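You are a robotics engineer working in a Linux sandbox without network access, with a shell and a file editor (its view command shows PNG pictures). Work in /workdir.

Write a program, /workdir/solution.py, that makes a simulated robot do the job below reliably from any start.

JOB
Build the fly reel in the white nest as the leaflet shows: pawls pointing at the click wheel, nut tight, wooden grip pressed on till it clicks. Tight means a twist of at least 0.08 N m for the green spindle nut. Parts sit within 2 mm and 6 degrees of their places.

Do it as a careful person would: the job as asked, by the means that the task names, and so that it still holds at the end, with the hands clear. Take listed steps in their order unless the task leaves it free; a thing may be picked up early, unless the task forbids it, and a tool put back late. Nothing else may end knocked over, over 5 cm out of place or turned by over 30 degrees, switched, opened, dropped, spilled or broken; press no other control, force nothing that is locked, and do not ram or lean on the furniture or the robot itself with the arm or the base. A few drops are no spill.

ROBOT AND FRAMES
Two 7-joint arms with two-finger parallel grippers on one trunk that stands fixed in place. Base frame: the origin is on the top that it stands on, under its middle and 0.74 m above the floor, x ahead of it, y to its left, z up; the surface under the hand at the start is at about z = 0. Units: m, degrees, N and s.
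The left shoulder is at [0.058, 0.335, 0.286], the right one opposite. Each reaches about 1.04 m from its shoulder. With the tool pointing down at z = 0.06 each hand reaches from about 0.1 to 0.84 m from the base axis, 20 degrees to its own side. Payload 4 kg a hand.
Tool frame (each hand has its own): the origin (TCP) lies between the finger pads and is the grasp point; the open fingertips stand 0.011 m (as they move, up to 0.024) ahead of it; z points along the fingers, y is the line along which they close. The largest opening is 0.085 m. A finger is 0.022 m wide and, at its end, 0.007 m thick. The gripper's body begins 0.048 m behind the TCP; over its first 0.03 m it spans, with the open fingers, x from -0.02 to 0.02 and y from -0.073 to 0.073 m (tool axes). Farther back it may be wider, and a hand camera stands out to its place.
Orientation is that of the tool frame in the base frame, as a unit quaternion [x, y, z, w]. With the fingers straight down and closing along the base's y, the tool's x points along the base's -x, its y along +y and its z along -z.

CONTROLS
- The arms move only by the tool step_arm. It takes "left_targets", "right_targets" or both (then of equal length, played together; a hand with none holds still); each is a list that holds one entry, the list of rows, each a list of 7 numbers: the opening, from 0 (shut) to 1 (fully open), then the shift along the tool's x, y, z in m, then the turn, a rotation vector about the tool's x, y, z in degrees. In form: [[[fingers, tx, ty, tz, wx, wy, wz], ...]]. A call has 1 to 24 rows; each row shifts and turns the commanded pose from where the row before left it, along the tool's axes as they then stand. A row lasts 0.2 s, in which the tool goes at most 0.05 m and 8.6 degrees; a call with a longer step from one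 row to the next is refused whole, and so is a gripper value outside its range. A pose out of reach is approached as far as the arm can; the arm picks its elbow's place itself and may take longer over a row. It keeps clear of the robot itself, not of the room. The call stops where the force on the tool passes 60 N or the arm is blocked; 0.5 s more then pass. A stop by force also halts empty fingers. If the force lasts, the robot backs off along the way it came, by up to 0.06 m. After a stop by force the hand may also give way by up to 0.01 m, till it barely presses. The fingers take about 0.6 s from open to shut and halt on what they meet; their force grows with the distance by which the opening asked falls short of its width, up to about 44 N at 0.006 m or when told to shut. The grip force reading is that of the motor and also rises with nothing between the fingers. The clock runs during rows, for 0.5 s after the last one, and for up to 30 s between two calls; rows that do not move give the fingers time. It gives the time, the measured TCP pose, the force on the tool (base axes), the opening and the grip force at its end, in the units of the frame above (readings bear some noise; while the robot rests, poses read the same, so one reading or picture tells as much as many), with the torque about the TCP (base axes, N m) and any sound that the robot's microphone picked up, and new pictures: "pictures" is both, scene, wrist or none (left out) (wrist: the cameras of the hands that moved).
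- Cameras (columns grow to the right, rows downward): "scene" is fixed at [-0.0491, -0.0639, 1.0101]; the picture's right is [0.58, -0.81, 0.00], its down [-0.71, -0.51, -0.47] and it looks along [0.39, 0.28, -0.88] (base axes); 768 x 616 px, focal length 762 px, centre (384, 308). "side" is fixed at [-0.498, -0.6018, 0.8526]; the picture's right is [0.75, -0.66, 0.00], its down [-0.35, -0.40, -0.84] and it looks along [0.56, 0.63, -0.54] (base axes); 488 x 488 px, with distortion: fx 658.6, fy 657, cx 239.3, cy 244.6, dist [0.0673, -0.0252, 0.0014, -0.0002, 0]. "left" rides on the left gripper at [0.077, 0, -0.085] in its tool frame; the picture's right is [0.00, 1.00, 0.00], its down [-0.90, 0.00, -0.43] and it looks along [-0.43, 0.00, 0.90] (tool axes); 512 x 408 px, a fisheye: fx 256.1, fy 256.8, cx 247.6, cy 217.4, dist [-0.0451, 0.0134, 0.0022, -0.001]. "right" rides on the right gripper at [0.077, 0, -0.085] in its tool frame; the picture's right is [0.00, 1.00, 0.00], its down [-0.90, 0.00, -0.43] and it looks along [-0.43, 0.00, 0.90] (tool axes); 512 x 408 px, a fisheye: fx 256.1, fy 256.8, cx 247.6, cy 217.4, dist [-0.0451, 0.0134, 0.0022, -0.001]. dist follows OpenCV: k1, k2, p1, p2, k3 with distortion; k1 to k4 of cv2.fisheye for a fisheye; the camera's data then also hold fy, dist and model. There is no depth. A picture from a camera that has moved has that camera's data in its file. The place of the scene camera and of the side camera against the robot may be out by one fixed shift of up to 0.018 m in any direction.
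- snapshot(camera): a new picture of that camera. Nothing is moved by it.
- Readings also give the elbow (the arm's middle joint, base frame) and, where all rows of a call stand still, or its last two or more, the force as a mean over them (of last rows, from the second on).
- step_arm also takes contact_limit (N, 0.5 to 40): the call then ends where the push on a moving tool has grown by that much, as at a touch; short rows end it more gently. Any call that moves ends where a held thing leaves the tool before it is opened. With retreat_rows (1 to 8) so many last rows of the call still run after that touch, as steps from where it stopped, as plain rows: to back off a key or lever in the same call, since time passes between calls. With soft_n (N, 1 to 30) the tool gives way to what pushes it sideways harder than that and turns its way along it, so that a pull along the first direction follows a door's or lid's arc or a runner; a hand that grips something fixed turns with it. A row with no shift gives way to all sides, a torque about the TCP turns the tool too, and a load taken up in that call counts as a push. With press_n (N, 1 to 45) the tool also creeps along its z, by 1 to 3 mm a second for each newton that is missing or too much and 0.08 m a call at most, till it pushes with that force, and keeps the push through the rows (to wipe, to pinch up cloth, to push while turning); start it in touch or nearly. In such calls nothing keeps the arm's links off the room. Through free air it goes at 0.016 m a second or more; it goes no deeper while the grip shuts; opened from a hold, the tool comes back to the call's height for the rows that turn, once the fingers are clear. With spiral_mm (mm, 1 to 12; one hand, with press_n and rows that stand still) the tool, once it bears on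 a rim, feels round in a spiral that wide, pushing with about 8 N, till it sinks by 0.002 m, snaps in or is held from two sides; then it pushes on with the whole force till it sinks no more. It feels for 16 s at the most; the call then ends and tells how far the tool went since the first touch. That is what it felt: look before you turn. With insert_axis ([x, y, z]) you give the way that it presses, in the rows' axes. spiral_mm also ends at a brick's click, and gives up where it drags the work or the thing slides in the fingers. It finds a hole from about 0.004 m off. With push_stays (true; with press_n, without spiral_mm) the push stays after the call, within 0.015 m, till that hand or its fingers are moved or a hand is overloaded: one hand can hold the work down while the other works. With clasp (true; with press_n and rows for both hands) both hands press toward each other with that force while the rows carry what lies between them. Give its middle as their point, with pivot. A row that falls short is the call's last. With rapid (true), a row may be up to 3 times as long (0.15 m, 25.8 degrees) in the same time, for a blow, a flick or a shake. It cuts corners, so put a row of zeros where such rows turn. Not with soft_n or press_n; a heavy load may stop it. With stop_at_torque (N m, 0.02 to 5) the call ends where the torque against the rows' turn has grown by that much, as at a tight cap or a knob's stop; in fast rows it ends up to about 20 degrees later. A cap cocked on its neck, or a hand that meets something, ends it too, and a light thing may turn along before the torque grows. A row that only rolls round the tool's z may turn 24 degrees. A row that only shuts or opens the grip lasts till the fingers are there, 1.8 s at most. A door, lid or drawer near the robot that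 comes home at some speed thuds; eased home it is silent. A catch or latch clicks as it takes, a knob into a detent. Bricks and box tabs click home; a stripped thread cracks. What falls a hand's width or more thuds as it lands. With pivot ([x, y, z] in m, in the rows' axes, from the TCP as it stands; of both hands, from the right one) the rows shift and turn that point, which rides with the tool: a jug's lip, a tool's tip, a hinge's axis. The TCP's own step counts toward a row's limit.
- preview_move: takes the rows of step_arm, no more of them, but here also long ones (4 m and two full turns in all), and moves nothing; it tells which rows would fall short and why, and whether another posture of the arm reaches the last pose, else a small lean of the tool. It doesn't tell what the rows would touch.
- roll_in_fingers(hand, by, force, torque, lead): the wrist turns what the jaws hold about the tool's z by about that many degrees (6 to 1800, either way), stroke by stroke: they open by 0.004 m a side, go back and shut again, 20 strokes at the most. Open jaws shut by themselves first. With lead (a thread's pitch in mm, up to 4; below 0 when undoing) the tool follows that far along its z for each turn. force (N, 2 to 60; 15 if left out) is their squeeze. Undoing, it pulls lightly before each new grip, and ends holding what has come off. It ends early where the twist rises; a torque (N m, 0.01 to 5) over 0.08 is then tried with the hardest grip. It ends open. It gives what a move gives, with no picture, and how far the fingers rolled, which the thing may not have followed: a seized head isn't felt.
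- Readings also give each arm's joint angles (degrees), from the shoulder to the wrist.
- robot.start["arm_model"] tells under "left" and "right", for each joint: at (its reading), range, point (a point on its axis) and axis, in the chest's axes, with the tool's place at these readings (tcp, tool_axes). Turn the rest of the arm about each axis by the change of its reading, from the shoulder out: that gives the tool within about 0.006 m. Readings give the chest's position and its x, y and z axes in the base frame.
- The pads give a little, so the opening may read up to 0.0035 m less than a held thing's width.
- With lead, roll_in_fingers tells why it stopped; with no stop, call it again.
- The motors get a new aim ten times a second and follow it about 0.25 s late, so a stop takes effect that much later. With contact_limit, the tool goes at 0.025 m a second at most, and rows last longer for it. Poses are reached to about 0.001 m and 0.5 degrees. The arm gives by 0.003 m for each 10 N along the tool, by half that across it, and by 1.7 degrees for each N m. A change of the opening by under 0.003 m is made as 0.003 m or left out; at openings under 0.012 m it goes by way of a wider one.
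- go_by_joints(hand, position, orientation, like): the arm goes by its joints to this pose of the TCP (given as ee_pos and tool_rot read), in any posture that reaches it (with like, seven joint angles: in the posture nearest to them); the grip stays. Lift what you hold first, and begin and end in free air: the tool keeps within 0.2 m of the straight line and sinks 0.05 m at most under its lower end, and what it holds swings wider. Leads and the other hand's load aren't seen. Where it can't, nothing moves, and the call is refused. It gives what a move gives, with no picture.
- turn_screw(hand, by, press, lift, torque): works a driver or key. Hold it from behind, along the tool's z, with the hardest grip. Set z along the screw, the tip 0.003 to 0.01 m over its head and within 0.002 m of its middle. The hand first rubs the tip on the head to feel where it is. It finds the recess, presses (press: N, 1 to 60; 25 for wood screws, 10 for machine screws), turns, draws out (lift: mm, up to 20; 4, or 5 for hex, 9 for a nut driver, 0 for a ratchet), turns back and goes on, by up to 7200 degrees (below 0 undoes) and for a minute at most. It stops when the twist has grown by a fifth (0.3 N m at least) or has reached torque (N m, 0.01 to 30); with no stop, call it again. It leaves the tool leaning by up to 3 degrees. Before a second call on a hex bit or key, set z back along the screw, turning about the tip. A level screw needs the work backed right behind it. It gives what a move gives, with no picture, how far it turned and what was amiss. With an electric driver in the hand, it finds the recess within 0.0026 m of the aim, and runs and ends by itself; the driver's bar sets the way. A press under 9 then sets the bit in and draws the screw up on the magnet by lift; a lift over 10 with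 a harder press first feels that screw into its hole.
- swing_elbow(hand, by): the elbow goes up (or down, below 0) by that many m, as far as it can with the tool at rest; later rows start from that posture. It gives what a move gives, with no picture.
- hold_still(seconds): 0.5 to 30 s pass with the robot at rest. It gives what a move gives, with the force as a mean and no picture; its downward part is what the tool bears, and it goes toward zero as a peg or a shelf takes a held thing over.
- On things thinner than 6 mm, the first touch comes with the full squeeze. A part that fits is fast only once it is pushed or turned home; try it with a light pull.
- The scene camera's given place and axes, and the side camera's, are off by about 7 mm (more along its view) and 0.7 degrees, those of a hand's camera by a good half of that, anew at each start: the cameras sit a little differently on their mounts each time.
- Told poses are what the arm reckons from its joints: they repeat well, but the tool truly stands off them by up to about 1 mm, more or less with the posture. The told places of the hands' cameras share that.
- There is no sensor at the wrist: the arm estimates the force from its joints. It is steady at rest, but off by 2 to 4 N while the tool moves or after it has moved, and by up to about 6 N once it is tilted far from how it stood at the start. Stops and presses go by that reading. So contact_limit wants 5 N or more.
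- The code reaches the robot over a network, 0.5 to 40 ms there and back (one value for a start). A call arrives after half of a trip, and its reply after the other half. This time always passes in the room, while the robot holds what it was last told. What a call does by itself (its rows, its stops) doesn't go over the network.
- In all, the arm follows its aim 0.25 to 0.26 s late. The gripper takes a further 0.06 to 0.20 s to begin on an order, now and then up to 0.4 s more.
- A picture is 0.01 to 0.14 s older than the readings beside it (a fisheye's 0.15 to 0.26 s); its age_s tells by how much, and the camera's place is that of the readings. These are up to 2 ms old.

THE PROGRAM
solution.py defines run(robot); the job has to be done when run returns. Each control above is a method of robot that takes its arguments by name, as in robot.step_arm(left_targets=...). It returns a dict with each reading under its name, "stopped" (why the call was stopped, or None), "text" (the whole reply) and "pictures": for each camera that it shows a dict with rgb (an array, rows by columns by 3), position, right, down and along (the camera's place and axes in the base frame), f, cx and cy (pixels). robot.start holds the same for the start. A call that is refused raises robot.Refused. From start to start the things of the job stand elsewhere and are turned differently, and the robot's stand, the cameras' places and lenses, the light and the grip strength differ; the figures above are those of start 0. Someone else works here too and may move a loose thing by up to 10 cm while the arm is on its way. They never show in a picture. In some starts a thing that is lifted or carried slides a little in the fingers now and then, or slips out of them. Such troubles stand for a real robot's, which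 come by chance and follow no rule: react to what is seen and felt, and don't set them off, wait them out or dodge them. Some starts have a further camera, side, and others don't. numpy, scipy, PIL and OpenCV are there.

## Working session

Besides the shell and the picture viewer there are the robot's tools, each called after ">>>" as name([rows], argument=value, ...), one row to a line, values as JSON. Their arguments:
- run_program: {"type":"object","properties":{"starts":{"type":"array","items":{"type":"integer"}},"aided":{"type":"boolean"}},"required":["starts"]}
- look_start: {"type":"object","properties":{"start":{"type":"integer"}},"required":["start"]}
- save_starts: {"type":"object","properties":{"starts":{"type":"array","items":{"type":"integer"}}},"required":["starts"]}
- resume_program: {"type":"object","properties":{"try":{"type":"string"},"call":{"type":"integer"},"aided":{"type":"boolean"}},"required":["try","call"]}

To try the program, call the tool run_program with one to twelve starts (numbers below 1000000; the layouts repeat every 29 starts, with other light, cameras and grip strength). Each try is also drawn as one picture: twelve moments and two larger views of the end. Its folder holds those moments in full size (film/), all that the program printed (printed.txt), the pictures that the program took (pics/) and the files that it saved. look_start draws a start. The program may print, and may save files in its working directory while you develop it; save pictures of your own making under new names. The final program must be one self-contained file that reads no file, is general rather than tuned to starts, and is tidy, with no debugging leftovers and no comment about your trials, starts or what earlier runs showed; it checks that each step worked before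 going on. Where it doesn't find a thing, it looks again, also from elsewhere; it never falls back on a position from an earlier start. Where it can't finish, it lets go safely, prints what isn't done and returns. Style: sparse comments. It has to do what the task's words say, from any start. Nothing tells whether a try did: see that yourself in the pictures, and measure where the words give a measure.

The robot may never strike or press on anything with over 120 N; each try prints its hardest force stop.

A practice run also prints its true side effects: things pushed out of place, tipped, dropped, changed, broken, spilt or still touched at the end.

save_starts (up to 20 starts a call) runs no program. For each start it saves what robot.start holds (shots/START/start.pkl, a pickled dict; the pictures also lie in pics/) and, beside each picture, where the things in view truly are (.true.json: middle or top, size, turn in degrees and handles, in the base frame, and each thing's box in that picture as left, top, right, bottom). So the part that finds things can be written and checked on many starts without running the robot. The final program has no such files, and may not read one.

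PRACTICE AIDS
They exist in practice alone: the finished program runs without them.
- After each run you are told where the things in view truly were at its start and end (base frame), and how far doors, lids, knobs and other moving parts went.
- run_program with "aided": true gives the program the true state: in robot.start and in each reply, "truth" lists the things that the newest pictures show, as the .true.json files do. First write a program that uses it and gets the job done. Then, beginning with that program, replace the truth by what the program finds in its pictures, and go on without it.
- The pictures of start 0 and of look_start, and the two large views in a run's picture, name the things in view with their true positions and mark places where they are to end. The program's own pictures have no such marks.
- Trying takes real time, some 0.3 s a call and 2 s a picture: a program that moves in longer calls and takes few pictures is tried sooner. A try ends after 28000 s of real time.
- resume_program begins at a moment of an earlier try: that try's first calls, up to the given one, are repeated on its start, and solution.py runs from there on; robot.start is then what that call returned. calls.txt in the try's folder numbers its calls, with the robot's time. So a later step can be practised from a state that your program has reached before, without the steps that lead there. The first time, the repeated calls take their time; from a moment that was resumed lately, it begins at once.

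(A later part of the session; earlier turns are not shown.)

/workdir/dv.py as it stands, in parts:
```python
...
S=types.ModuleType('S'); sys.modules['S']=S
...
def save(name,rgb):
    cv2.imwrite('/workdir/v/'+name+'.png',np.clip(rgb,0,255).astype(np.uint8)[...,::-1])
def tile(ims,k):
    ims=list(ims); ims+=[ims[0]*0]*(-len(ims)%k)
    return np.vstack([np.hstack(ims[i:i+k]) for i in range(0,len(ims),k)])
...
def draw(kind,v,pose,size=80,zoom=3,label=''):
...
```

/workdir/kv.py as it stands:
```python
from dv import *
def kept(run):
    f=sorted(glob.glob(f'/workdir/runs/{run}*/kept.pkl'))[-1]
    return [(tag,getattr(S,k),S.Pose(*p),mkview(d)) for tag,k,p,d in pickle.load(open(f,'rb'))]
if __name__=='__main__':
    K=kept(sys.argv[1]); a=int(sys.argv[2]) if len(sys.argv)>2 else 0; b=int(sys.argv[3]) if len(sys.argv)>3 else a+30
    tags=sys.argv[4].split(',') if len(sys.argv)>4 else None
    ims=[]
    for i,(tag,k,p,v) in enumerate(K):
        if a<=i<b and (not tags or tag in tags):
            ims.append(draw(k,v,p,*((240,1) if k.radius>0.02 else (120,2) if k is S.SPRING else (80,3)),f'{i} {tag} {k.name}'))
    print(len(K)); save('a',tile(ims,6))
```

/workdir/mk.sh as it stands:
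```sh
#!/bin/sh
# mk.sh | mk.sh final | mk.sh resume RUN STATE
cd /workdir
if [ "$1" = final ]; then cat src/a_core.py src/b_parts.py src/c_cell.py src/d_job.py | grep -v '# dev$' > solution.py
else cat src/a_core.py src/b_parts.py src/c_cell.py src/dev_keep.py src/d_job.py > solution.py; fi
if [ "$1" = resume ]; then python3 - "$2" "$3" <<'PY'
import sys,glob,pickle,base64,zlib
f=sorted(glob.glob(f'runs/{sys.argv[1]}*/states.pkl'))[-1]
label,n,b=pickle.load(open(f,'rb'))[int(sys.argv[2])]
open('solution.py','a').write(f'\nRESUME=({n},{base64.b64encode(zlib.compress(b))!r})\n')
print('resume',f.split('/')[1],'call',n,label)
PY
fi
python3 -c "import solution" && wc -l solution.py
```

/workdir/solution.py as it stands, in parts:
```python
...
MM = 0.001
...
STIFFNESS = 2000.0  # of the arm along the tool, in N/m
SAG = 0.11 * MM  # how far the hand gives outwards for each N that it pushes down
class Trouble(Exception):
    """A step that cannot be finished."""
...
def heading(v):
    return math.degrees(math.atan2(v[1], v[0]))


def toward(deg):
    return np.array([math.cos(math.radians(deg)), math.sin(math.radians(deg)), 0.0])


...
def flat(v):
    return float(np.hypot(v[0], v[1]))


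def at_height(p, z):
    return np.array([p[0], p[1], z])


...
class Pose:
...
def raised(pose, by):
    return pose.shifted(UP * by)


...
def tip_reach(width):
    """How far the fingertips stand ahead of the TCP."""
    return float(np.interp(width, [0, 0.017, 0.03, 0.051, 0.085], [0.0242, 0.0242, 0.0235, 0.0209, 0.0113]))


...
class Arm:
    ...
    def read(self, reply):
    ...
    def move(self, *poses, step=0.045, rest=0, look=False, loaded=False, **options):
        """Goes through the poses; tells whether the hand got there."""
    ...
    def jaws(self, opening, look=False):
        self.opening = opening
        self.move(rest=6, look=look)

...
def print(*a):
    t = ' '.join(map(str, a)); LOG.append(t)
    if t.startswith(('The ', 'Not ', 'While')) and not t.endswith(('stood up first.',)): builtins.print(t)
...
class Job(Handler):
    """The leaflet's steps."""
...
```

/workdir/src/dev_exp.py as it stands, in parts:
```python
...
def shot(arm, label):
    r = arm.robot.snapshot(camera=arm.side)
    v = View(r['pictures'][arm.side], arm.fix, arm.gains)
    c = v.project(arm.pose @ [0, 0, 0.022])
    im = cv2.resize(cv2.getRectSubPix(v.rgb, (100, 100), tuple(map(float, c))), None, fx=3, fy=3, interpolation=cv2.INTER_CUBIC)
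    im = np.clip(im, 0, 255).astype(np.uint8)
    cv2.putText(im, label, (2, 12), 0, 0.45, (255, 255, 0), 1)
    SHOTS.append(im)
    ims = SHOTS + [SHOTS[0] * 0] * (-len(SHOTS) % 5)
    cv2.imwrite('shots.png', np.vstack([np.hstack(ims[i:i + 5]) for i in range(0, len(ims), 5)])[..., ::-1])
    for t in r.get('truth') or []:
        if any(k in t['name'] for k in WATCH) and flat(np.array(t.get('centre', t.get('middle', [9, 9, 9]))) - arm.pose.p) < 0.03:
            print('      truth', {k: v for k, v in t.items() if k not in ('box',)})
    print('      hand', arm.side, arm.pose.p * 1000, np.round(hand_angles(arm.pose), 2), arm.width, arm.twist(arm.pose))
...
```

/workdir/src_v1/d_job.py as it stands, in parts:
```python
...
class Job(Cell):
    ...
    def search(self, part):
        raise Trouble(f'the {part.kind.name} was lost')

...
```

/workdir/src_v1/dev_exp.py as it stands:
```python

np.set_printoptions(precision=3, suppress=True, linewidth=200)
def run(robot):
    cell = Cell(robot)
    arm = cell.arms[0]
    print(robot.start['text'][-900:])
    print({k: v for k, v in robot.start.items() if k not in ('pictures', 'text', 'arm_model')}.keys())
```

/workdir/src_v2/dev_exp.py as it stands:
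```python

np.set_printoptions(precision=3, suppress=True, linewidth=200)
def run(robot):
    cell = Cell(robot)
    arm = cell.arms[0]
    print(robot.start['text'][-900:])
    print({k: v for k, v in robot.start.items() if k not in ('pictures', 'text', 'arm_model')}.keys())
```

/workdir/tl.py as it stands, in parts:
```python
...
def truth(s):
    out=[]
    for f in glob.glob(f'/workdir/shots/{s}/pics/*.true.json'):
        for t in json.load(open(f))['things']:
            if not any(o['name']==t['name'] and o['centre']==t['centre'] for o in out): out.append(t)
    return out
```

```bash
cd /workdir; cat > /tmp/e2.py <<'EOF'

def press1(self, top, limit=50, lead=0.0):
    start, idle, seat = self.aim, self.force[2], top + tip_reach(self.opening)
    inward = toward(heading(self.shoulder - start.p))
    push, gain = 0.0, math.inf
    print('gap', self.opening, self.width)
    self.opening += lead
    while push < limit and self.pose.p[2] > seat - 0.004:
        before, step = self.pose.p[2], min(0.004, (54 - push) / STIFFNESS)
        lean = SAG * (push + 0.5 * step * STIFFNESS) * inward
        self.move(Pose(at_height(start.p + lean, self.aim.p[2] - step), start.R), rest=1, loaded=True)
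        push, gain = self.force[2] - idle, before - self.pose.p[2]
        print('    push', round(push, 1), round((self.pose.p[2] - seat) * 1000, 1), (self.pose.p - start.p)[:2] * 1000, self.force[:2], 'w', round(self.width * 1000, 1), self.reply[self.side + '_grip_force'], self.heard)
        if self.reply['stopped'] or self.aim.p[2] < seat - 0.04:
            break
    missing = self.pose.p[2] - seat
    self.move(Pose(at_height(start.p, self.pose.p[2] + MM), start.R), step=0.008, loaded=True)
    print('   unloaded w', round(self.width * 1000, 1), self.reply[self.side + '_grip_force'])
    self.jaws(0.02)
    self.move(raised(self.aim, 0.002))
    return missing
def press(self, top, enough):
    press1(self, top)
    for gap, lead in ((0.0115, 0.0), (0.0115, 0.0015), (0.010, 0), (0.0126, 0), (0.0126, 0.0015), (0.0092, 0)):
        self.jaws(gap)
        press1(self, top, lead=lead)
    raise Trouble('experiment')
Arm.press = press
Job.withdraw = lambda self: None
EOF
./mk.sh resume 031_start55 8; cat /tmp/e2.py >> solution.py
```

```text
resume 031_start55 call 154 bearing
1429 solution.py
```

>>> resume_program(try="031_start55", call=154, aided=false)

```text
start 55: the program ran to its end; ended at 468 s after 97 calls; force stops 0; side effects: none; picture: runs/034_start55/film.png
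truly, at the start (base frame, m): fly reel frame middle [0.404, 0.31, 0.031], turned 5.0 degrees; bronze click wheel middle [0.322, -0.056, 0.004], turned 122.0 degrees; red pawl middle [0.259, -0.127, 0.004], turned -153.0 degrees; pawl spring middle [0.181, 0.194, 0.004], turned -172.0 degrees; small spool bearing middle [0.283, 0.287, 0.004], turned 10.0 degrees; red pawl middle [0.313, -0.187, 0.004], turned -126.0 degrees; pawl spring middle [0.273, -0.075, 0.004], turned 174.0 degrees; small spool bearing middle [0.244, -0.007, 0.004], turned 119.0 degrees; brass bearing spacer middle [0.419, -0.034, 0.007], turned 131.0 degrees; fly reel spool middle [0.443, -0.123, 0.02], turned -83.0 degrees; green spindle nut middle [0.236, 0.15, 0.007], turned -44.0 degrees; wooden grip middle [0.264, 0.088, 0.007], turned -67.0 degrees; fly reel leaflet middle [0.614, 0.119, 0.133], turned -85.0 degrees; knurled rotor nut middle [0.409, -0.244, 0.007], turned -85.0 degrees; rusty bearing middle [0.339, -0.249, 0.006], turned -85.0 degrees; winged drag nut middle [0.462, -0.29, 0.01], turned -85.0 degrees
truly, at the end (base frame, m): fly reel frame middle [0.349, 0.097, 0.037], turned -86.0 degrees; bronze click wheel middle [0.341, 0.097, 0.016], turned 141.0 degrees; red pawl middle [0.343, 0.076, 0.014], turned -87.0 degrees; pawl spring middle [0.343, 0.128, 0.014], turned 94.0 degrees; small spool bearing middle [0.283, 0.287, 0.004], turned 10.0 degrees; red pawl middle [0.34, 0.118, 0.014], turned 93.0 degrees; pawl spring middle [0.34, 0.065, 0.014], turned -87.0 degrees; small spool bearing middle [0.341, 0.097, 0.023], turned 108.0 degrees; brass bearing spacer middle [0.419, -0.034, 0.007], turned 131.0 degrees; fly reel spool middle [0.443, -0.123, 0.02],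 turned -83.0 degrees; green spindle nut middle [0.236, 0.15, 0.007], turned -44.0 degrees; wooden grip middle [0.264, 0.088, 0.007], turned -67.0 degrees; fly reel leaflet middle [0.614, 0.119, 0.133], turned -85.0 degrees; orange wax stick middle [0.125, 0.794, 0.028], turned -85.0 degrees; knurled rotor nut middle [0.409, -0.244, 0.007], turned -85.0 degrees; gear brush middle [0.057, 0.768, 0.045], turned -85.0 degrees
Not done: experiment. Still to fit: bearing, spacer, bearing, spool, nut, grip
```

```bash
cd /workdir; cut -c1-200 runs/034_start55/log.txt | head -130
```

```text
== state 0 bearing call 154
plan bearing right [195.  -0.] [184.  -0.] [ 0.  0. 26.] 1.7
  seen [-0.14  0.32] 0.0 0.92
  seen [-0.19 -0.31] 0.0 0.9
  down [-0.8   0.48  0.1 ] False [-0.8  0.8  0.1]
  closed 0.0157 0.76 [-0.05 -0.03 -0.2 ] 0.1
  carried 0.0157 0.67 [ 0.06 -0.11  0.  ] -0.0
  base [1.13 0.  ] 0.0 0.38
  lowered [ 0.07  0.43 40.2 ] True [-1.5 -0.5  0.9] 
gap 0.0115 0.0115
    push 3.1 37.7 [-0.07  0.03] [-0.9  1.4] w 11.5 0.6 
    push 9.2 37.2 [-0.37  0.03] [-1.1  1.2] w 11.5 0.5 
    push 12.9 35.9 [-0.17  0.23] [-0.9  0.1] w 12.0 0.5 
    push 18.8 35.1 [-0.47  0.23] [-0.8 -0.4] w 12.0 1.4 
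    push 21.9 33.2 [-0.57  0.33] [-0.2 -0.2] w 12.0 0.9 
    push 22.4 28.8 [-0.77  0.33] [-0.9 -0.2] w 12.0 1.4 
    push 22.8 25.1 [-0.77  0.33] [-0.9  0. ] w 12.0 0.4 
    push 23.3 20.7 [-0.47  0.23] [-0.4 -0.6] w 12.0 1.9 
    push 22.2 16.9 [-0.27  0.43] [-0.7 -0.9] w 12.0 1.4 
    push 22.2 12.3 [-0.47  0.33] [-0.5 -0.8] w 12.0 1.0 
    push 22.7 9.2 [-0.47  0.43] [-0.2 -1.3] w 12.0 1.2 
    push 22.5 4.9 [-0.47  0.33] [ 0.2 -0.6] w 12.0 2.0 
    push 22.0 0.9 [-0.47  0.43] [ 0.8 -0.3] w 12.0 0.7 
    push 28.2 -0.1 [-0.57  0.43] [-0.1 -1.2] w 12.3 2.0 
    push 36.1 0.0 [-0.47  0.33] [ 0.  -2.7] w 9.2 7.6 
    push 43.2 -0.1 [-0.47  0.43] [-1.  -4.6] w 9.2 7.5 
    push 50.2 -0.1 [-0.47  0.43] [-1.3 -5.1] w 9.2 7.5 
   unloaded w 7.6 0.8
gap 0.0115 0.0115
    push 4.1 0.4 [-0.13 -0.06] [-1.1  0.3] w 11.5 0.1 
    push 9.5 0.3 [-0.23 -0.06] [-1.  -0.1] w 11.5 0.1 
    push 17.0 0.1 [-0.23  0.24] [-2.2 -2.1] w 12.0 1.2 
    push 24.3 0.0 [-0.33  0.34] [-2.1 -2.8] w 12.3 2.7 
    push 31.3 0.1 [-0.33  0.44] [-2.3 -3.6] w 10.4 5.8 
    push 38.2 0.0 [-0.43  0.44] [-2.6 -4. ] w 10.4 5.4 
    push 45.1 0.0 [-0.43  0.44] [-2.7 -4.7] w 10.4 5.5 
    push 52.1 -0.1 [-0.53  0.44] [-2.1 -5.2] w 10.4 6.4 
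   SHORT [341.73  97.16  51.6 ] [183.  -0.] [341.8  96.8  51.3] [183.  -0.] [-1.   1.  -0.4] [22.3, 66.8, -69.5, 90.4, 65.4, 70.9, 79.2] {'stopped': 'stopped in row 4 (right hand): the held thing left
   unloaded w 12.0 0.1
gap 0.0115 0.012
    push 3.9 0.2 [0.3 0. ] [0.1 0.4] w 12.0 0.3 
    push 11.3 0.1 [0.3 0.3] [-0.9 -0.5] w 12.0 0.1 
    push 17.1 0.0 [0.2 0.4] [-0.7 -1.3] w 12.3 1.0 
    push 24.0 -0.2 [0.2 0.5] [-1.1 -2.1] w 12.9 3.1 
    push 31.1 -0.3 [0.1 0.7] [-1.  -2.5] w 13.2 3.9 
    push 38.3 -0.4 [0.  0.7] [-1.5 -3.2] w 13.7 5.2 
    push 44.9 -0.7 [-0.3  0.9] [-1.5 -3.5] w 13.7 7.1 
    push 38.3 -7.5 [-0.4  4.7] [0.  5.6] w 30.0 33.2 
   unloaded w 10.9 0.6
   SHORT [341.7  96.6  44.2] [183.  -0.] [342.   96.6  51.2] [183.  -0.] [-1.1  1.4 -0.8] [22.6, 66.2, -68.6, 90.3, 64.6, 70.3, 79.4] {}
   SHORT [342.   96.6  53.2] [183.  -0.] [342.   97.   45.6] [183.  -0.] [-0.5  0.5  0. ] [22.7, 66.7, -68.1, 90.4, 65.0, 69.8, 79.2] {}
gap 0.01 0.016
   unloaded w 16.0 23.7
   SHORT [342.03  97.05  48.95] [183.  -0.] [341.8  96.9  50.8] [183.   0.] [-1.1  0.8  1.9] [22.5, 66.1, -68.4, 90.5, 64.7, 69.9, 79.3] {'stopped': 'stopped in row 3 (right hand): the held thing left
gap 0.0126 0.0132
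    push 4.9 -0.1 [-0.1  0.2] [-2.6 -0.9] w 13.7 0.5 
    push 13.4 0.3 [ 0.1 -0.1] [-2. -3.] w 10.1 2.6 
    push 18.9 0.2 [ 0.  -0.1] [-2.3 -2.4] w 10.1 2.8 
    push 26.2 0.1 [-0.1 -0.1] [-1.3 -3.7] w 10.1 2.6 
    push 33.0 0.0 [-0.1 -0.1] [-1.7 -4.6] w 10.4 2.5 
    push 40.5 -0.1 [-0.2  0.1] [-2.7 -6.5] w 10.9 4.5 
    push 47.6 -0.1 [-0.2  0.3] [-2.6 -7.3] w 10.9 5.5 
    push 53.0 -0.2 [-0.2  0.3] [-3.7 -7.2] w 10.9 5.6 
   SHORT [341.8  96.9  51.5] [183.   0.] [342.   96.8  51.3] [183.   0.] [-1.4 -0.1 -1.1] [22.7, 65.6, -67.7, 90.5, 64.1, 69.4, 79.7] {'stopped': 'stopped in row 5 (right hand): the held thing left th
   unloaded w 12.3 0.1
gap 0.0126 0.0123
    push 4.6 0.1 [-0.15 -0.3 ] [-1.5  0.6] w 12.3 0.1 
    push 11.1 0.0 [-0.05  0.3 ] [-1.4  1. ] w 12.9 0.0 
    push 16.8 -0.2 [-0.15  0.5 ] [-1.3  0. ] w 13.2 1.6 
    push 24.2 -0.4 [-0.15  0.6 ] [-1.1 -0.7] w 13.7 2.5 
    push 31.3 -0.5 [-0.25  0.7 ] [-1.3 -1.4] w 13.7 4.1 
    push 38.3 -0.8 [-0.45  0.8 ] [-1.5 -1.9] w 14.0 5.7 
    push 45.6 -0.9 [-0.55  0.9 ] [-1.9 -2.8] w 14.3 6.8 
    push 51.3 -1.0 [-0.55  1.1 ] [-2.7 -4.1] w 15.1 8.5 
   unloaded w 12.3 0.0
gap 0.0092 0.0092
    push 5.4 0.2 [ 0.09 -0.1 ] [-0.4  1.3] w 9.2 0.0 
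    push 11.8 0.1 [-0.01  0.  ] [-0.2 -1. ] w 9.2 0.6 
    push 19.2 -0.1 [-0.01  0.1 ] [-0.1 -1.4] w 9.5 1.1 
    push 26.2 -0.2 [-0.11  0.2 ] [-0.2 -2.4] w 9.5 2.5 
    push 33.6 -0.3 [-0.11  0.3 ] [-0.2 -2.9] w 10.1 2.7 
    push 40.8 -0.3 [-0.21  0.4 ] [-0.4 -3.5] w 10.1 3.5 
    push 48.1 0.0 [0.09 0.6 ] [-0.4 -3.8] w 7.6 10.8 
    push 53.0 0.0 [-0.01  0.6 ] [-0.2 -4. ] w 7.6 10.5 
   unloaded w 7.6 9.9
Not done: experiment. Still to fit: bearing, spacer, bearing, spool, nut, grip
```

```bash
cd /workdir; ls runs/031_start55; tail -32 runs/031_start55/calls.txt | cut -c1-220; tail -25 runs/031_start44/calls.txt | cut -c1-120;  tail -22 runs/031_start43/calls.txt | cut -c1-120
```

```text
calls.txt
film
film.png
kept.pkl
log.txt
pics
printed.txt
solution.py
states.pkl
150 344.0 s step_arm
151 344.5 s preview_move
152 344.5 s preview_move
153 346.8 s step_arm
154 350.3 s step_arm
155 350.9 s preview_move
156 350.9 s preview_move
157 352.8 s step_arm
158 356.3 s step_arm
159 357.9 s step_arm
160 360.0 s step_arm
161 360.9 s step_arm
162 363.6 s step_arm
163 364.6 s step_arm
164 367.0 s step_arm
165 368.9 s step_arm
166 369.6 s step_arm
167 371.5 s step_arm
168 372.4 s step_arm
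169 373.3 s step_arm
170 375.1 s step_arm
171 376.7 s step_arm
172 378.3 s step_arm
173 379.2 s step_arm
174 380.1 s step_arm
175 381.0 s step_arm
176 381.9 s step_arm
177 383.3 s step_arm
178 385.2 s step_arm
179 390.5 s step_arm
180 396.0 s step_arm
181 400.9 s step_arm
171 403.4 s step_arm
172 406.9 s step_arm
173 408.4 s step_arm
174 410.4 s step_arm
175 411.3 s step_arm
176 414.0 s step_arm
177 414.9 s step_arm
178 417.6 s step_arm
179 419.5 s step_arm
180 420.3 s step_arm
181 422.2 s step_arm
182 423.1 s step_arm
183 424.0 s step_arm
184 424.9 s step_arm
185 426.4 s step_arm
186 427.3 s step_arm
187 428.2 s step_arm
188 429.1 s step_arm
189 430.0 s step_arm
190 430.9 s step_arm
191 431.9 s step_arm
192 433.7 s step_arm
193 435.4 s step_arm
194 440.7 s step_arm
195 445.9 s step_arm
223 458.2 s step_arm
224 459.8 s step_arm
225 461.7 s step_arm
226 462.8 s step_arm
227 466.8 s step_arm
228 467.7 s step_arm
229 470.3 s step_arm
230 472.2 s step_arm
231 473.0 s step_arm
232 474.9 s step_arm
233 475.8 s step_arm
234 476.7 s step_arm
235 478.2 s step_arm
236 479.1 s step_arm
237 480.0 s step_arm
238 480.9 s step_arm
239 481.9 s step_arm
240 483.3 s step_arm
241 485.2 s step_arm
242 490.6 s step_arm
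243 496.1 s step_arm
244 498.8 s step_arm
```

```bash
cd /workdir; python3 - <<'EOF'
import re
s=open('src/dev_exp.py').read()
s=s.replace("flat(np.array(t.get('centre', t.get('middle', [9, 9, 9]))) - arm.pose.p) < 0.03","flat(np.array(t['centre']) - arm.pose.p) < 0.05")
s=s.replace("print('      truth', {k: v for k, v in t.items() if k not in ('box',)})","print('      truth', t['name'], t['centre'], t['yaw'], 'tilt', t['tilt'], t['foot_top_z'])")
s=s.replace("(100, 100)","(150, 150)").replace("fx=3, fy=3","fx=2, fy=2")
open('src/dev_exp.py','w').write(s)
EOF
./mk.sh resume 031_start42 15; cat src/dev_exp.py >> solution.py
```

```text
resume 031_start42 call 299 grip
1429 solution.py
```

>>> resume_program(try="031_start42", call=299, aided=true)

```text
start 42: the program ran to its end; ended at 823 s after 34 calls; force stops 0; side effects: none; picture: runs/035_start42/film.png
truly, at the start (base frame, m): fly reel frame middle [0.349, 0.294, 0.031], turned -21.0 degrees; bronze click wheel middle [0.149, 0.047, 0.004], turned 8.0 degrees; red pawl middle [0.081, 0.047, 0.004], turned -45.0 degrees; pawl spring middle [0.251, -0.156, 0.004], turned 53.0 degrees; small spool bearing middle [0.126, 0.142, 0.004], turned -66.0 degrees; red pawl middle [0.222, -0.103, 0.004], turned -153.0 degrees; pawl spring middle [0.205, -0.004, 0.004], turned 167.0 degrees; small spool bearing middle [0.44, 0.169, 0.004], turned -78.0 degrees; brass bearing spacer middle [0.041, 0.216, 0.007], turned 31.0 degrees; fly reel spool middle [0.33, -0.047, 0.02], turned 162.0 degrees; green spindle nut middle [0.224, 0.231, 0.007], turned 139.0 degrees; wooden grip middle [0.169, 0.218, 0.007], turned -67.0 degrees; fly reel leaflet middle [0.572, 0.108, 0.133], turned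 -88.0 degrees; knurled rotor nut middle [0.348, -0.243, 0.007], turned -88.0 degrees; care kit leaflet middle [0.497, 0.666, 0.133], turned -88.0 degrees; winged drag nut middle [0.399, -0.292, 0.01], turned -88.0 degrees
truly, at the end (base frame, m): fly reel frame middle [0.307, 0.102, 0.037], turned -89.0 degrees; bronze click wheel middle [0.299, 0.101, 0.015], turned 39.0 degrees; red pawl middle [0.298, 0.123, 0.014], turned 91.0 degrees; pawl spring middle [0.302, 0.133, 0.014], turned 91.0 degrees; small spool bearing middle [0.299, 0.102, 0.045], turned -109.0 degrees; red pawl middle [0.299, 0.081, 0.014], turned -89.0 degrees; pawl spring middle [0.296, 0.07, 0.014], turned -89.0 degrees; small spool bearing middle [0.299, 0.102, 0.023], turned -92.0 degrees; fly reel spool middle [0.299, 0.101, 0.041], turned 93.0 degrees; green spindle nut middle [0.299, 0.101, 0.066], turned 125.0 degrees; wooden grip middle [0.3, 0.063, 0.064], turned -47.0 degrees; fly reel leaflet middle [0.572, 0.108, 0.133], turned -88.0 degrees; rusty bearing middle [0.278, -0.245, 0.006], turned -88.0 degrees; knurled rotor nut middle [0.348, -0.243, 0.007], turned -88.0 degrees; blue bearing middle [0.209, -0.282, 0.006], turned -88.0 degrees; bearing retainer middle [0.33, -0.304, 0.005], turned -88.0 degrees
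Not done: experiment. Still to fit: grip
```

```bash
cd /workdir; cut -c1-200 runs/035_start42/log.txt | head -130
```

```text
== state 0 grip call 299
plan grip right [-45.  -0.] [-57.  -0.] [ 0.   0.  36.2] 0.1
  seen [-0.24  0.  ] 0.0 0.5
  seen [0.11 0.2 ] 0.0 0.46
  down [0.2  0.32 0.1 ] False [0.8 1.3 0.9]
  closed 0.0156 0.25 [-0.31 -0.36 -0.19] 0.2
  carried 0.0156 0.39 [-0.16  0.4  -0.  ] 0.0
  base [-0.68  0.18] 0.41 0.49
  lowered [0.43 0.09 5.21] True [1.2 0.2 0.5] 
      truth fly reel frame [0.307, 0.101, 0.037] -88.0 tilt 0 [0.006, 0.067]
      truth small spool bearing [0.299, 0.101, 0.045] -109.0 tilt 1 [0.041, 0.049]
      truth small spool bearing [0.299, 0.101, 0.023] -91.0 tilt 0 [0.019, 0.027]
      truth brass bearing spacer [0.299, 0.101, 0.034] -34.0 tilt 0 [0.027, 0.041]
      truth fly reel spool [0.299, 0.101, 0.041] 93.0 tilt 1 [0.021, 0.062]
      truth wooden grip [0.3, 0.063, 0.064] -48.0 tilt 1 [0.052, 0.077]
      hand right [300.9  62.8 103.8] [-57.23   0.37] 0.0 -116.15481971092669
    push 4.1 2.9 [-0.05 -0.31] [1.2 0.9] 
      truth fly reel frame [0.307, 0.101, 0.037] -88.0 tilt 0 [0.006, 0.067]
      truth small spool bearing [0.299, 0.101, 0.045] -109.0 tilt 1 [0.041, 0.049]
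      truth small spool bearing [0.299, 0.101, 0.023] -91.0 tilt 0 [0.019, 0.027]
      truth brass bearing spacer [0.299, 0.101, 0.034] -34.0 tilt 0 [0.027, 0.041]
      truth fly reel spool [0.299, 0.101, 0.041] 93.0 tilt 1 [0.02, 0.062]
      truth wooden grip [0.3, 0.062, 0.064] -48.0 tilt 2 [0.051, 0.077]
      hand right [300.6  62.5 100.6] [-57.23   0.37] 0.0 -116.16742207978801
    push 11.0 2.3 [-0.05 -0.61] [ 0.8 -0.3] 
      truth fly reel frame [0.307, 0.101, 0.037] -88.0 tilt 0 [0.006, 0.067]
      truth small spool bearing [0.299, 0.101, 0.045] -109.0 tilt 1 [0.041, 0.049]
      truth small spool bearing [0.299, 0.101, 0.023] -91.0 tilt 0 [0.019, 0.027]
      truth brass bearing spacer [0.299, 0.101, 0.034] -35.0 tilt 0 [0.027, 0.041]
      truth fly reel spool [0.299, 0.101, 0.041] 93.0 tilt 1 [0.02, 0.063]
      truth wooden grip [0.3, 0.062, 0.064] -48.0 tilt 1 [0.051, 0.077]
      hand right [300.6  62.2 100. ] [-57.23   0.37] 0.0 -116.14915676030574
    push 18.4 2.1 [ 0.05 -0.61] [ 0.1 -1.9] 
      truth fly reel frame [0.307, 0.101, 0.037] -88.0 tilt 0 [0.006, 0.067]
      truth small spool bearing [0.299, 0.101, 0.045] -109.0 tilt 1 [0.041, 0.049]
      truth small spool bearing [0.299, 0.101, 0.023] -91.0 tilt 0 [0.019, 0.027]
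      truth brass bearing spacer [0.299, 0.101, 0.034] -35.0 tilt 1 [0.027, 0.041]
      truth fly reel spool [0.299, 0.101, 0.041] 93.0 tilt 2 [0.02, 0.063]
      truth wooden grip [0.3, 0.062, 0.064] -47.0 tilt 1 [0.051, 0.076]
      hand right [300.7  62.2  99.8] [-57.13   0.53] 0.0 -116.0387753448274
    push 25.9 1.8 [ 0.15 -0.91] [ 0.7 -2.5] 
      truth fly reel frame [0.307, 0.101, 0.036] -88.0 tilt 0 [0.006, 0.067]
      truth small spool bearing [0.299, 0.101, 0.045] -109.0 tilt 1 [0.041, 0.049]
      truth small spool bearing [0.299, 0.101, 0.023] -91.0 tilt 1 [0.019, 0.027]
      truth brass bearing spacer [0.299, 0.101, 0.034] -35.0 tilt 1 [0.027, 0.041]
      truth fly reel spool [0.299, 0.101, 0.041] 93.0 tilt 2 [0.019, 0.063]
      truth wooden grip [0.3, 0.062, 0.063] -47.0 tilt 2 [0.051, 0.076]
      hand right [300.8  61.9  99.5] [-57.23   0.54] 0.0 -116.1109237799277
    push 32.0 1.8 [ 0.45 -0.71] [-0.2 -3.9] 
      truth fly reel frame [0.307, 0.101, 0.036] -88.0 tilt 0 [0.006, 0.067]
      truth small spool bearing [0.299, 0.101, 0.045] -109.0 tilt 1 [0.04, 0.049]
      truth small spool bearing [0.299, 0.101, 0.023] -91.0 tilt 1 [0.019, 0.027]
      truth brass bearing spacer [0.299, 0.101, 0.034] -35.0 tilt 1 [0.027, 0.041]
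      truth fly reel spool [0.299, 0.101, 0.041] 93.0 tilt 2 [0.019, 0.063]
      truth wooden grip [0.3, 0.062, 0.063] -47.0 tilt 2 [0.051, 0.076]
      hand right [301.1  62.1  99.5] [-57.23   0.59] 0.0 -116.09286008001214
    push 39.5 1.6 [ 0.55 -0.81] [ 0.  -4.7] 
      truth fly reel frame [0.307, 0.101, 0.036] -89.0 tilt 0 [0.006, 0.067]
      truth small spool bearing [0.299, 0.101, 0.045] -109.0 tilt 2 [0.04, 0.049]
      truth small spool bearing [0.299, 0.101, 0.023] -91.0 tilt 1 [0.019, 0.027]
      truth brass bearing spacer [0.299, 0.101, 0.034] -35.0 tilt 1 [0.027, 0.041]
      truth fly reel spool [0.299, 0.101, 0.041] 93.0 tilt 2 [0.019, 0.064]
      truth wooden grip [0.3, 0.062, 0.063] -47.0 tilt 2 [0.05, 0.076]
      hand right [301.2  62.   99.3] [-57.24   0.7 ] 0.0 -116.07795762228697
    push 47.4 1.5 [ 0.65 -0.71] [-1.  -6.9] 
      truth fly reel frame [0.307, 0.102, 0.036] -89.0 tilt 0 [0.006, 0.067]
      truth small spool bearing [0.299, 0.101, 0.045] -109.0 tilt 2 [0.04, 0.049]
      truth small spool bearing [0.299, 0.101, 0.023] -91.0 tilt 1 [0.019, 0.027]
      truth brass bearing spacer [0.299, 0.101, 0.034] -35.0 tilt 2 [0.027, 0.041]
      truth fly reel spool [0.299, 0.101, 0.041] 93.0 tilt 2 [0.019, 0.064]
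      truth wooden grip [0.3, 0.062, 0.063] -47.0 tilt 2 [0.05, 0.076]
      hand right [301.3  62.1  99.2] [-57.14   0.66] 0.0 -115.97362746316352
    push 53.4 1.3 [ 0.65 -0.81] [-0.7 -7.1] 
      truth fly reel frame [0.307, 0.102, 0.036] -89.0 tilt 0 [0.006, 0.067]
      truth small spool bearing [0.299, 0.101, 0.045] -109.0 tilt 2 [0.04, 0.049]
      truth small spool bearing [0.299, 0.102, 0.023] -92.0 tilt 1 [0.019, 0.027]
      truth brass bearing spacer [0.299, 0.101, 0.034] -35.0 tilt 2 [0.027, 0.041]
      truth fly reel spool [0.299, 0.101, 0.041] 93.0 tilt 3 [0.018, 0.064]
      truth wooden grip [0.3, 0.062, 0.063] -47.0 tilt 3 [0.05, 0.076]
      hand right [301.3  62.   99. ] [-57.14   0.77] 0.0 -115.96974335199693
      truth fly reel frame [0.307, 0.102, 0.037] -89.0 tilt 0 [0.006, 0.067]
      truth small spool bearing [0.299, 0.102, 0.045] -109.0 tilt 2 [0.04, 0.049]
      truth small spool bearing [0.299, 0.102, 0.023] -92.0 tilt 1 [0.019, 0.027]
      truth brass bearing spacer [0.299, 0.101, 0.034] -35.0 tilt 2 [0.027, 0.041]
      truth fly reel spool [0.299, 0.101, 0.041] 93.0 tilt 2 [0.019, 0.063]
      truth wooden grip [0.3, 0.063, 0.064] -47.0 tilt 2 [0.051, 0.076]
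      hand right [300.8  62.7 100.3] [-57.23   0.52] 0.0 -116.15948635431714
      truth fly reel frame [0.307, 0.102, 0.037] -89.0 tilt 0 [0.006, 0.067]
      truth small spool bearing [0.299, 0.102, 0.045] -109.0 tilt 2 [0.04, 0.049]
      truth small spool bearing [0.299, 0.102, 0.023] -92.0 tilt 1 [0.019, 0.027]
      truth brass bearing spacer [0.299, 0.101, 0.034] -35.0 tilt 1 [0.027, 0.041]
      truth fly reel spool [0.299, 0.101, 0.041] 93.0 tilt 2 [0.02, 0.063]
      truth wooden grip [0.3, 0.063, 0.064] -47.0 tilt 2 [0.051, 0.077]
      hand right [300.4  62.7 111.7] [-57.23   0.42] 0.0 -116.2017643548959
Not done: experiment. Still to fit: grip
```

View /workdir/runs/035_start42/shots.png

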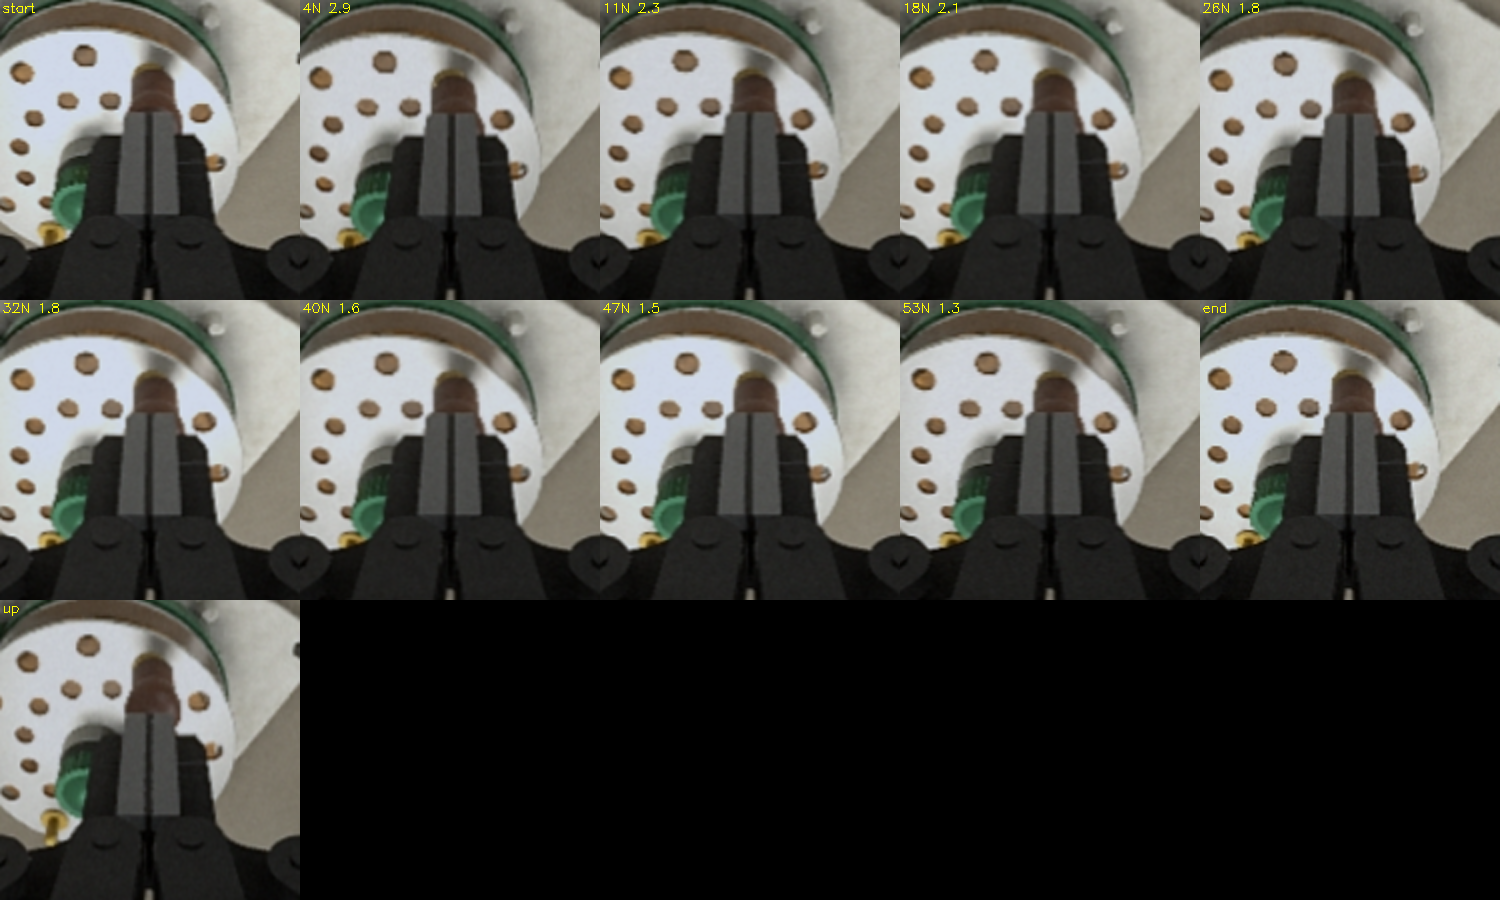

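```bash
cd /workdir; cat > /tmp/z.py <<'EOF'
from kv import *
K=kept('031_start42')
ims=[]
for i,(tag,k,p,v) in enumerate(K):
    if k is S.SPOOL:
        print(i,tag,p.p,p.yaw)
        ims.append(draw(k,v,p,250,2,f'{i} {tag} {k.name}'))
save('a',tile(ims[:9],3))
EOF
PYTHONPATH=. python3 /tmp/z.py; sed -n 157,175p runs/031_start42/log.txt
```

```text
== state 11 spool call 247
plan spool right [103.  -0.] [31. -0.] [ 0.    0.   50.88] 0.3
  seen [-0.12 -0.06] -0.6 0.93
  seen [-0.12  0.04] 0.5 0.76
  down [ 0.46  0.62 -0.08] False [0.3 0.1 0.6]
  closed 0.0236 0.62 [ 0.4  -0.67 -0.41] -0.2
  carried 0.0236 0.63 [ 0.11 -0.33  0.  ] -0.2
  lowered [0.12 0.26 1.91] False [ 0.1 -1.4  5.5] 
  placed [-0.23  0.  ] 0.2 0.86
== state 12 nut call 260
plan nut right [45. -0.] [32. -0.] [ 0.    0.   26.96] 0.0
  seen [-0.67  0.35] 0.0 0.52
  seen [0.26 0.26] 0.0 0.42
  down [-0.02  0.27 -0.76] False [0.4 0.1 0. ]
  closed 0.0217 0.29 [-0.05  0.15  0.59] -0.0
  carried 0.0217 0.4 [-0.43 -0.32 -0.  ] -0.0
  base [0. 0.] 0.31 0.64
  lowered [-0.13  0.07  5.14] True [-0.2  0.9  0.6] 
  rolled {'fingers rolled': 900.0, 'strokes': 6} 0.9Traceback (most recent call last):
  File "/tmp/z.py", line 1, in <module>
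    from kv import *
  File "/workdir/kv.py", line 1, in <module>
    from dv import *
  File "/workdir/dv.py", line 3, in <module>
    import numpy as np, cv2
ModuleNotFoundError: No module named 'cv2'
```

View /workdir/v/a.png

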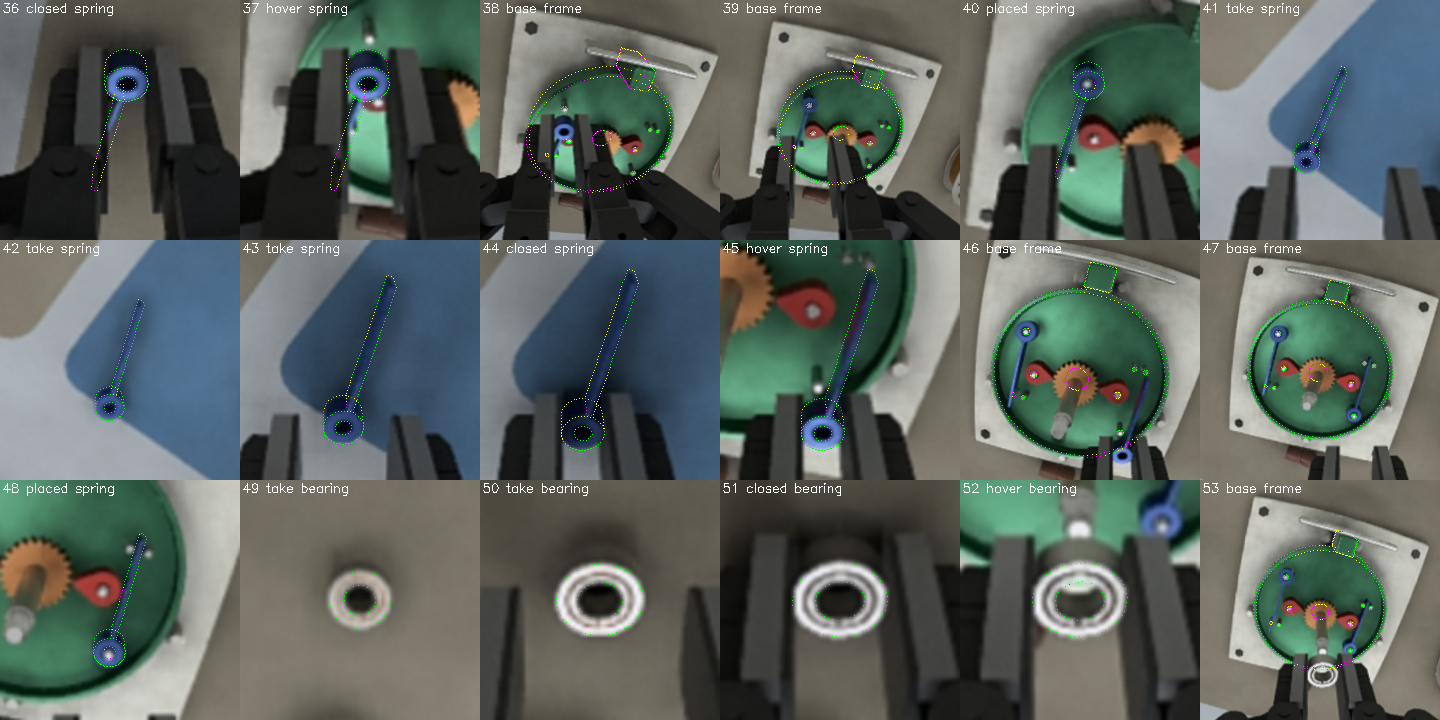

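```bash
cd /workdir; cp /tmp/z.py z.py; python3 z.py; sed -n 175,180p runs/031_start42/log.txt
```

```text
72 take [ 0.33   -0.0465  0.    ] -18.063301984562713
73 take [ 0.3298 -0.0464  0.    ] -17.604415308769536
74 closed [ 0.3304 -0.0465  0.    ] -17.604415308769536
75 hover [0.2961 0.1002 0.0786] -88.32696136002028
76 placed [0.2972 0.1009 0.021 ] -88.32054022247506
81 base [0.2972 0.1009 0.021 ] -88.01510663651767
82 base [0.2983 0.1008 0.021 ] -87.46165797649269
98 base [0.2987 0.1018 0.021 ] -88.21923200184271
99 base [0.2991 0.1016 0.021 ] -86.50826159473921
  rolled {'fingers rolled': 900.0, 'strokes': 6} 0.9
  rolled {'fingers rolled': 900.0, 'strokes': 6} 1.2
  rolled {'stopped': 'the twist at the wrist rose to the torque asked for', 'fingers rolled': 361.0, 'strokes': 5} 2.1
  base [0.15 1.09] 0.55 0.81
  placed [-0.78  1.59] 0.0 0.66
== state 13 grip call 275
```

View /workdir/v/a.png

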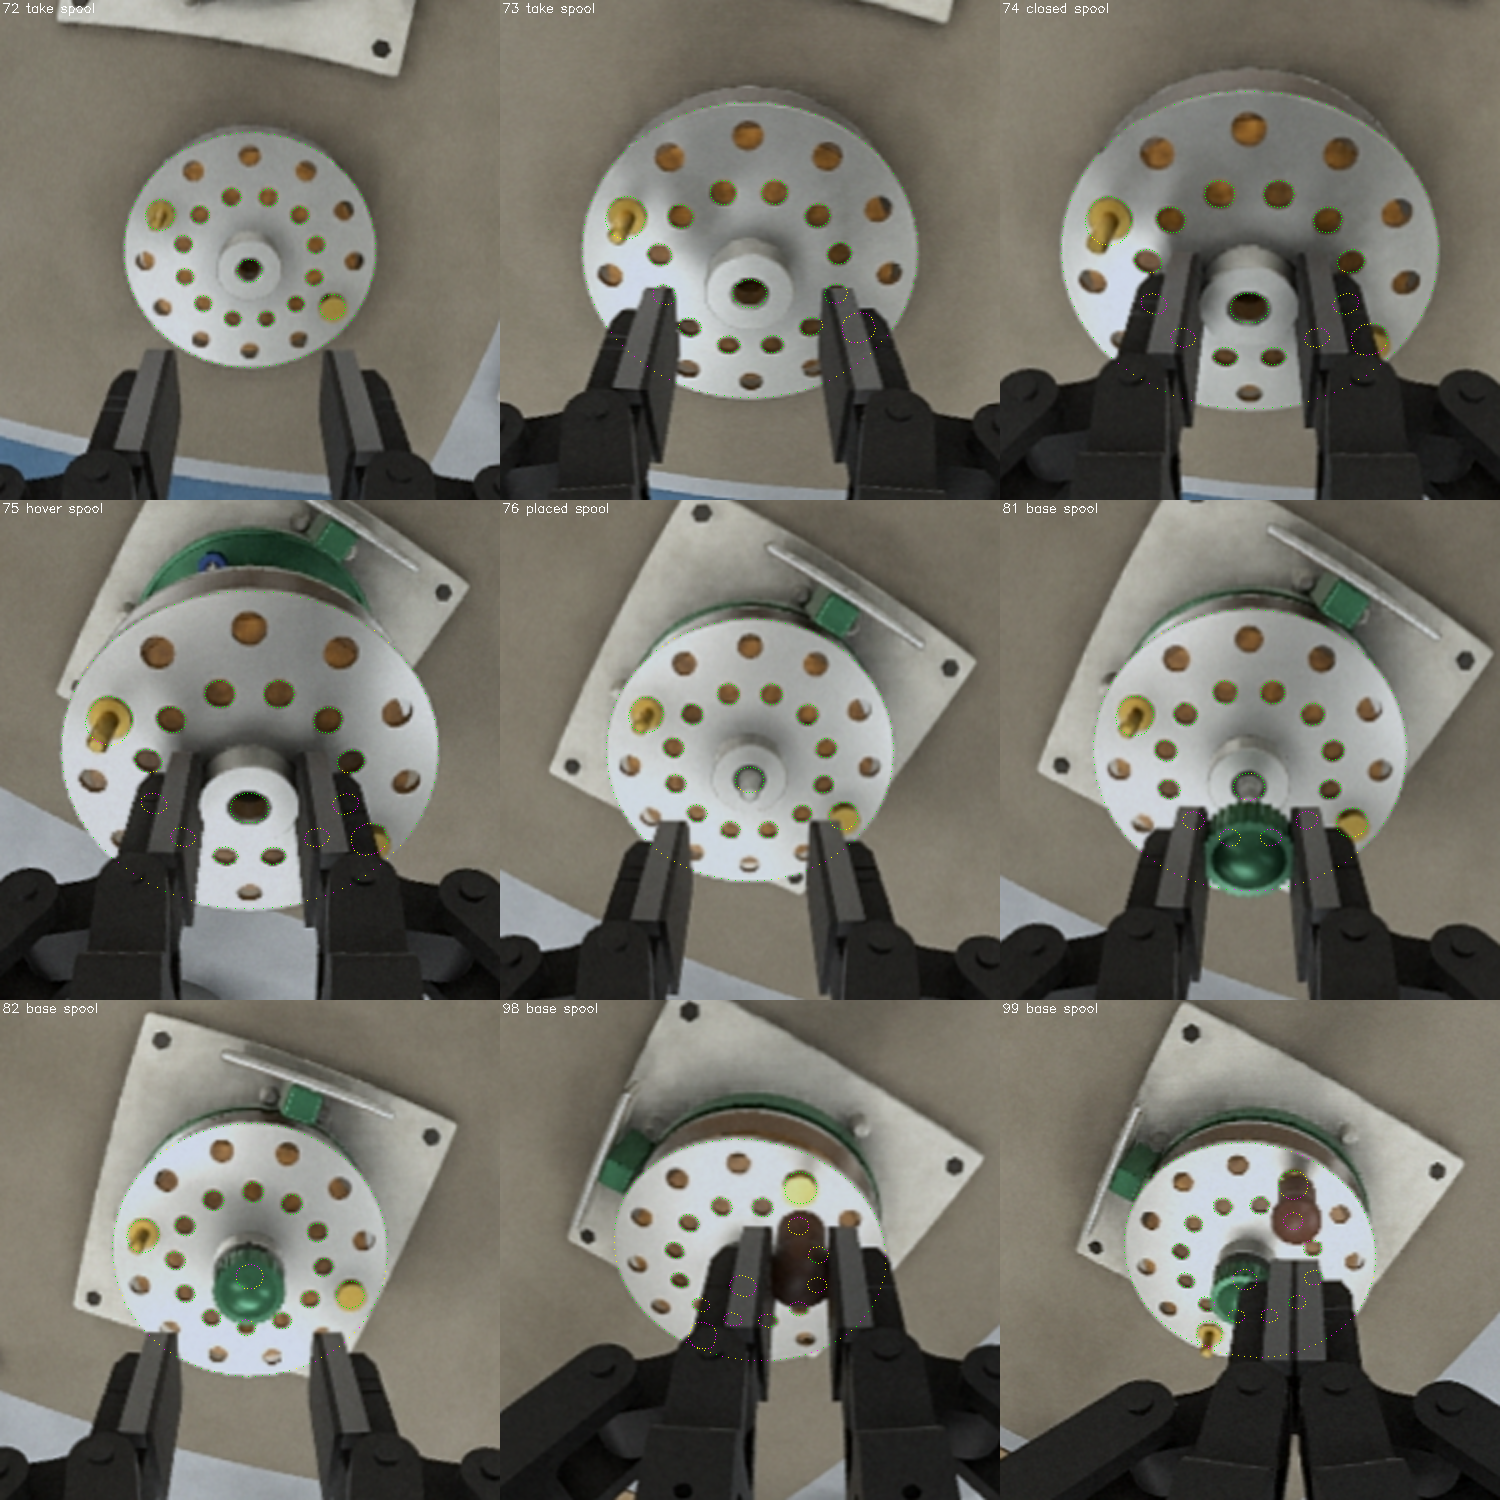

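```bash
cd /workdir; cat tl.py; ls runs/*/kept.pkl | wc -l; ls runs/*/survey.pkl | wc -l; cat > z.py <<'EOF'
from kv import *
import re
out=[]
for f in sorted(glob.glob('runs/*/kept.pkl')):
    s=int(re.search(r'start(\d+)',f).group(1))
    try: K=pickle.load(open(f,'rb'))
    except Exception as e: print(f,e); continue
    for i,(tag,k,p,d) in enumerate(K):
        if k=='SPOOL':
            t=[t for t in (d.get('truth') or []) if t['name']=='fly reel spool']
            t0=[t for t in truth(s%29) if t['name']=='fly reel spool']
            print(f.split('/')[1],i,tag,round(S.Pose(*p).yaw),t[0]['yaw'] if t else None,t0[0]['yaw'] if t0 else None)
            out.append((f.split('/')[1],i,tag,p,d))
pickle.dump(out,open('spool_views.pkl','wb'))
EOF
python3 z.py
```

```text
import json,glob
def truth(s):
    out=[]
    for f in glob.glob(f'/workdir/shots/{s}/pics/*.true.json'):
        for t in json.load(open(f))['things']:
            if not any(o['name']==t['name'] and o['centre']==t['centre'] for o in out): out.append(t)
    return out
27
14
015_start31 65 take 67 None 67.0
015_start31 66 take 67 None 67.0
015_start31 67 closed 67 None 67.0
015_start31 68 hover -96 None 67.0
015_start31 71 placed -93 None 67.0
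015_start31 86 spool -95 None 67.0
016_start31 21 take 67 None 67.0
016_start31 22 take 67 None 67.0
016_start31 23 closed 67 None 67.0
016_start31 24 hover -95 None 67.0
016_start31 27 placed -94 None 67.0
022_start31 21 take 67 None 67.0
022_start31 22 take 67 None 67.0
022_start31 23 closed 67 None 67.0
022_start31 24 hover -95 None 67.0
023_start31 0 x -95 None 67.0
023_start31 1 x -95 None 67.0
023_start31 2 x -95 None 67.0
023_start31 3 x -92 None 67.0
024_start31 0 take 67 None 67.0
024_start31 1 take 67 None 67.0
024_start31 2 closed 68 None 67.0
024_start31 3 hover -95 None 67.0
024_start31 6 placed -95 None 67.0
027_start31 8 spool -94 None 67.0
029_start42 68 take -18 162.0 163.0
029_start42 75 take -14 167.0 163.0
029_start42 76 take -14 167.0 163.0
029_start42 77 closed -14 166.0 163.0
029_start42 78 hover -88 92.0 163.0
029_start42 79 placed -88 92.0 163.0
029_start42 84 base -89 92.0 163.0
029_start42 85 base -89 92.0 163.0
029_start42 101 base -89 92.0 163.0
030_start42 4 base -89 92.0 163.0
031_start42 72 take -18 162.0 163.0
031_start42 73 take -18 162.0 163.0
031_start42 74 closed -18 162.0 163.0
031_start42 75 hover -88 92.0 163.0
031_start42 76 placed -88 92.0 163.0
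031_start42 81 base -88 92.0 163.0
031_start42 82 base -87 93.0 163.0
031_start42 98 base -88 93.0 163.0
031_start42 99 base -87 94.0 163.0
035_start42 4 base -87 93.0 163.0
```

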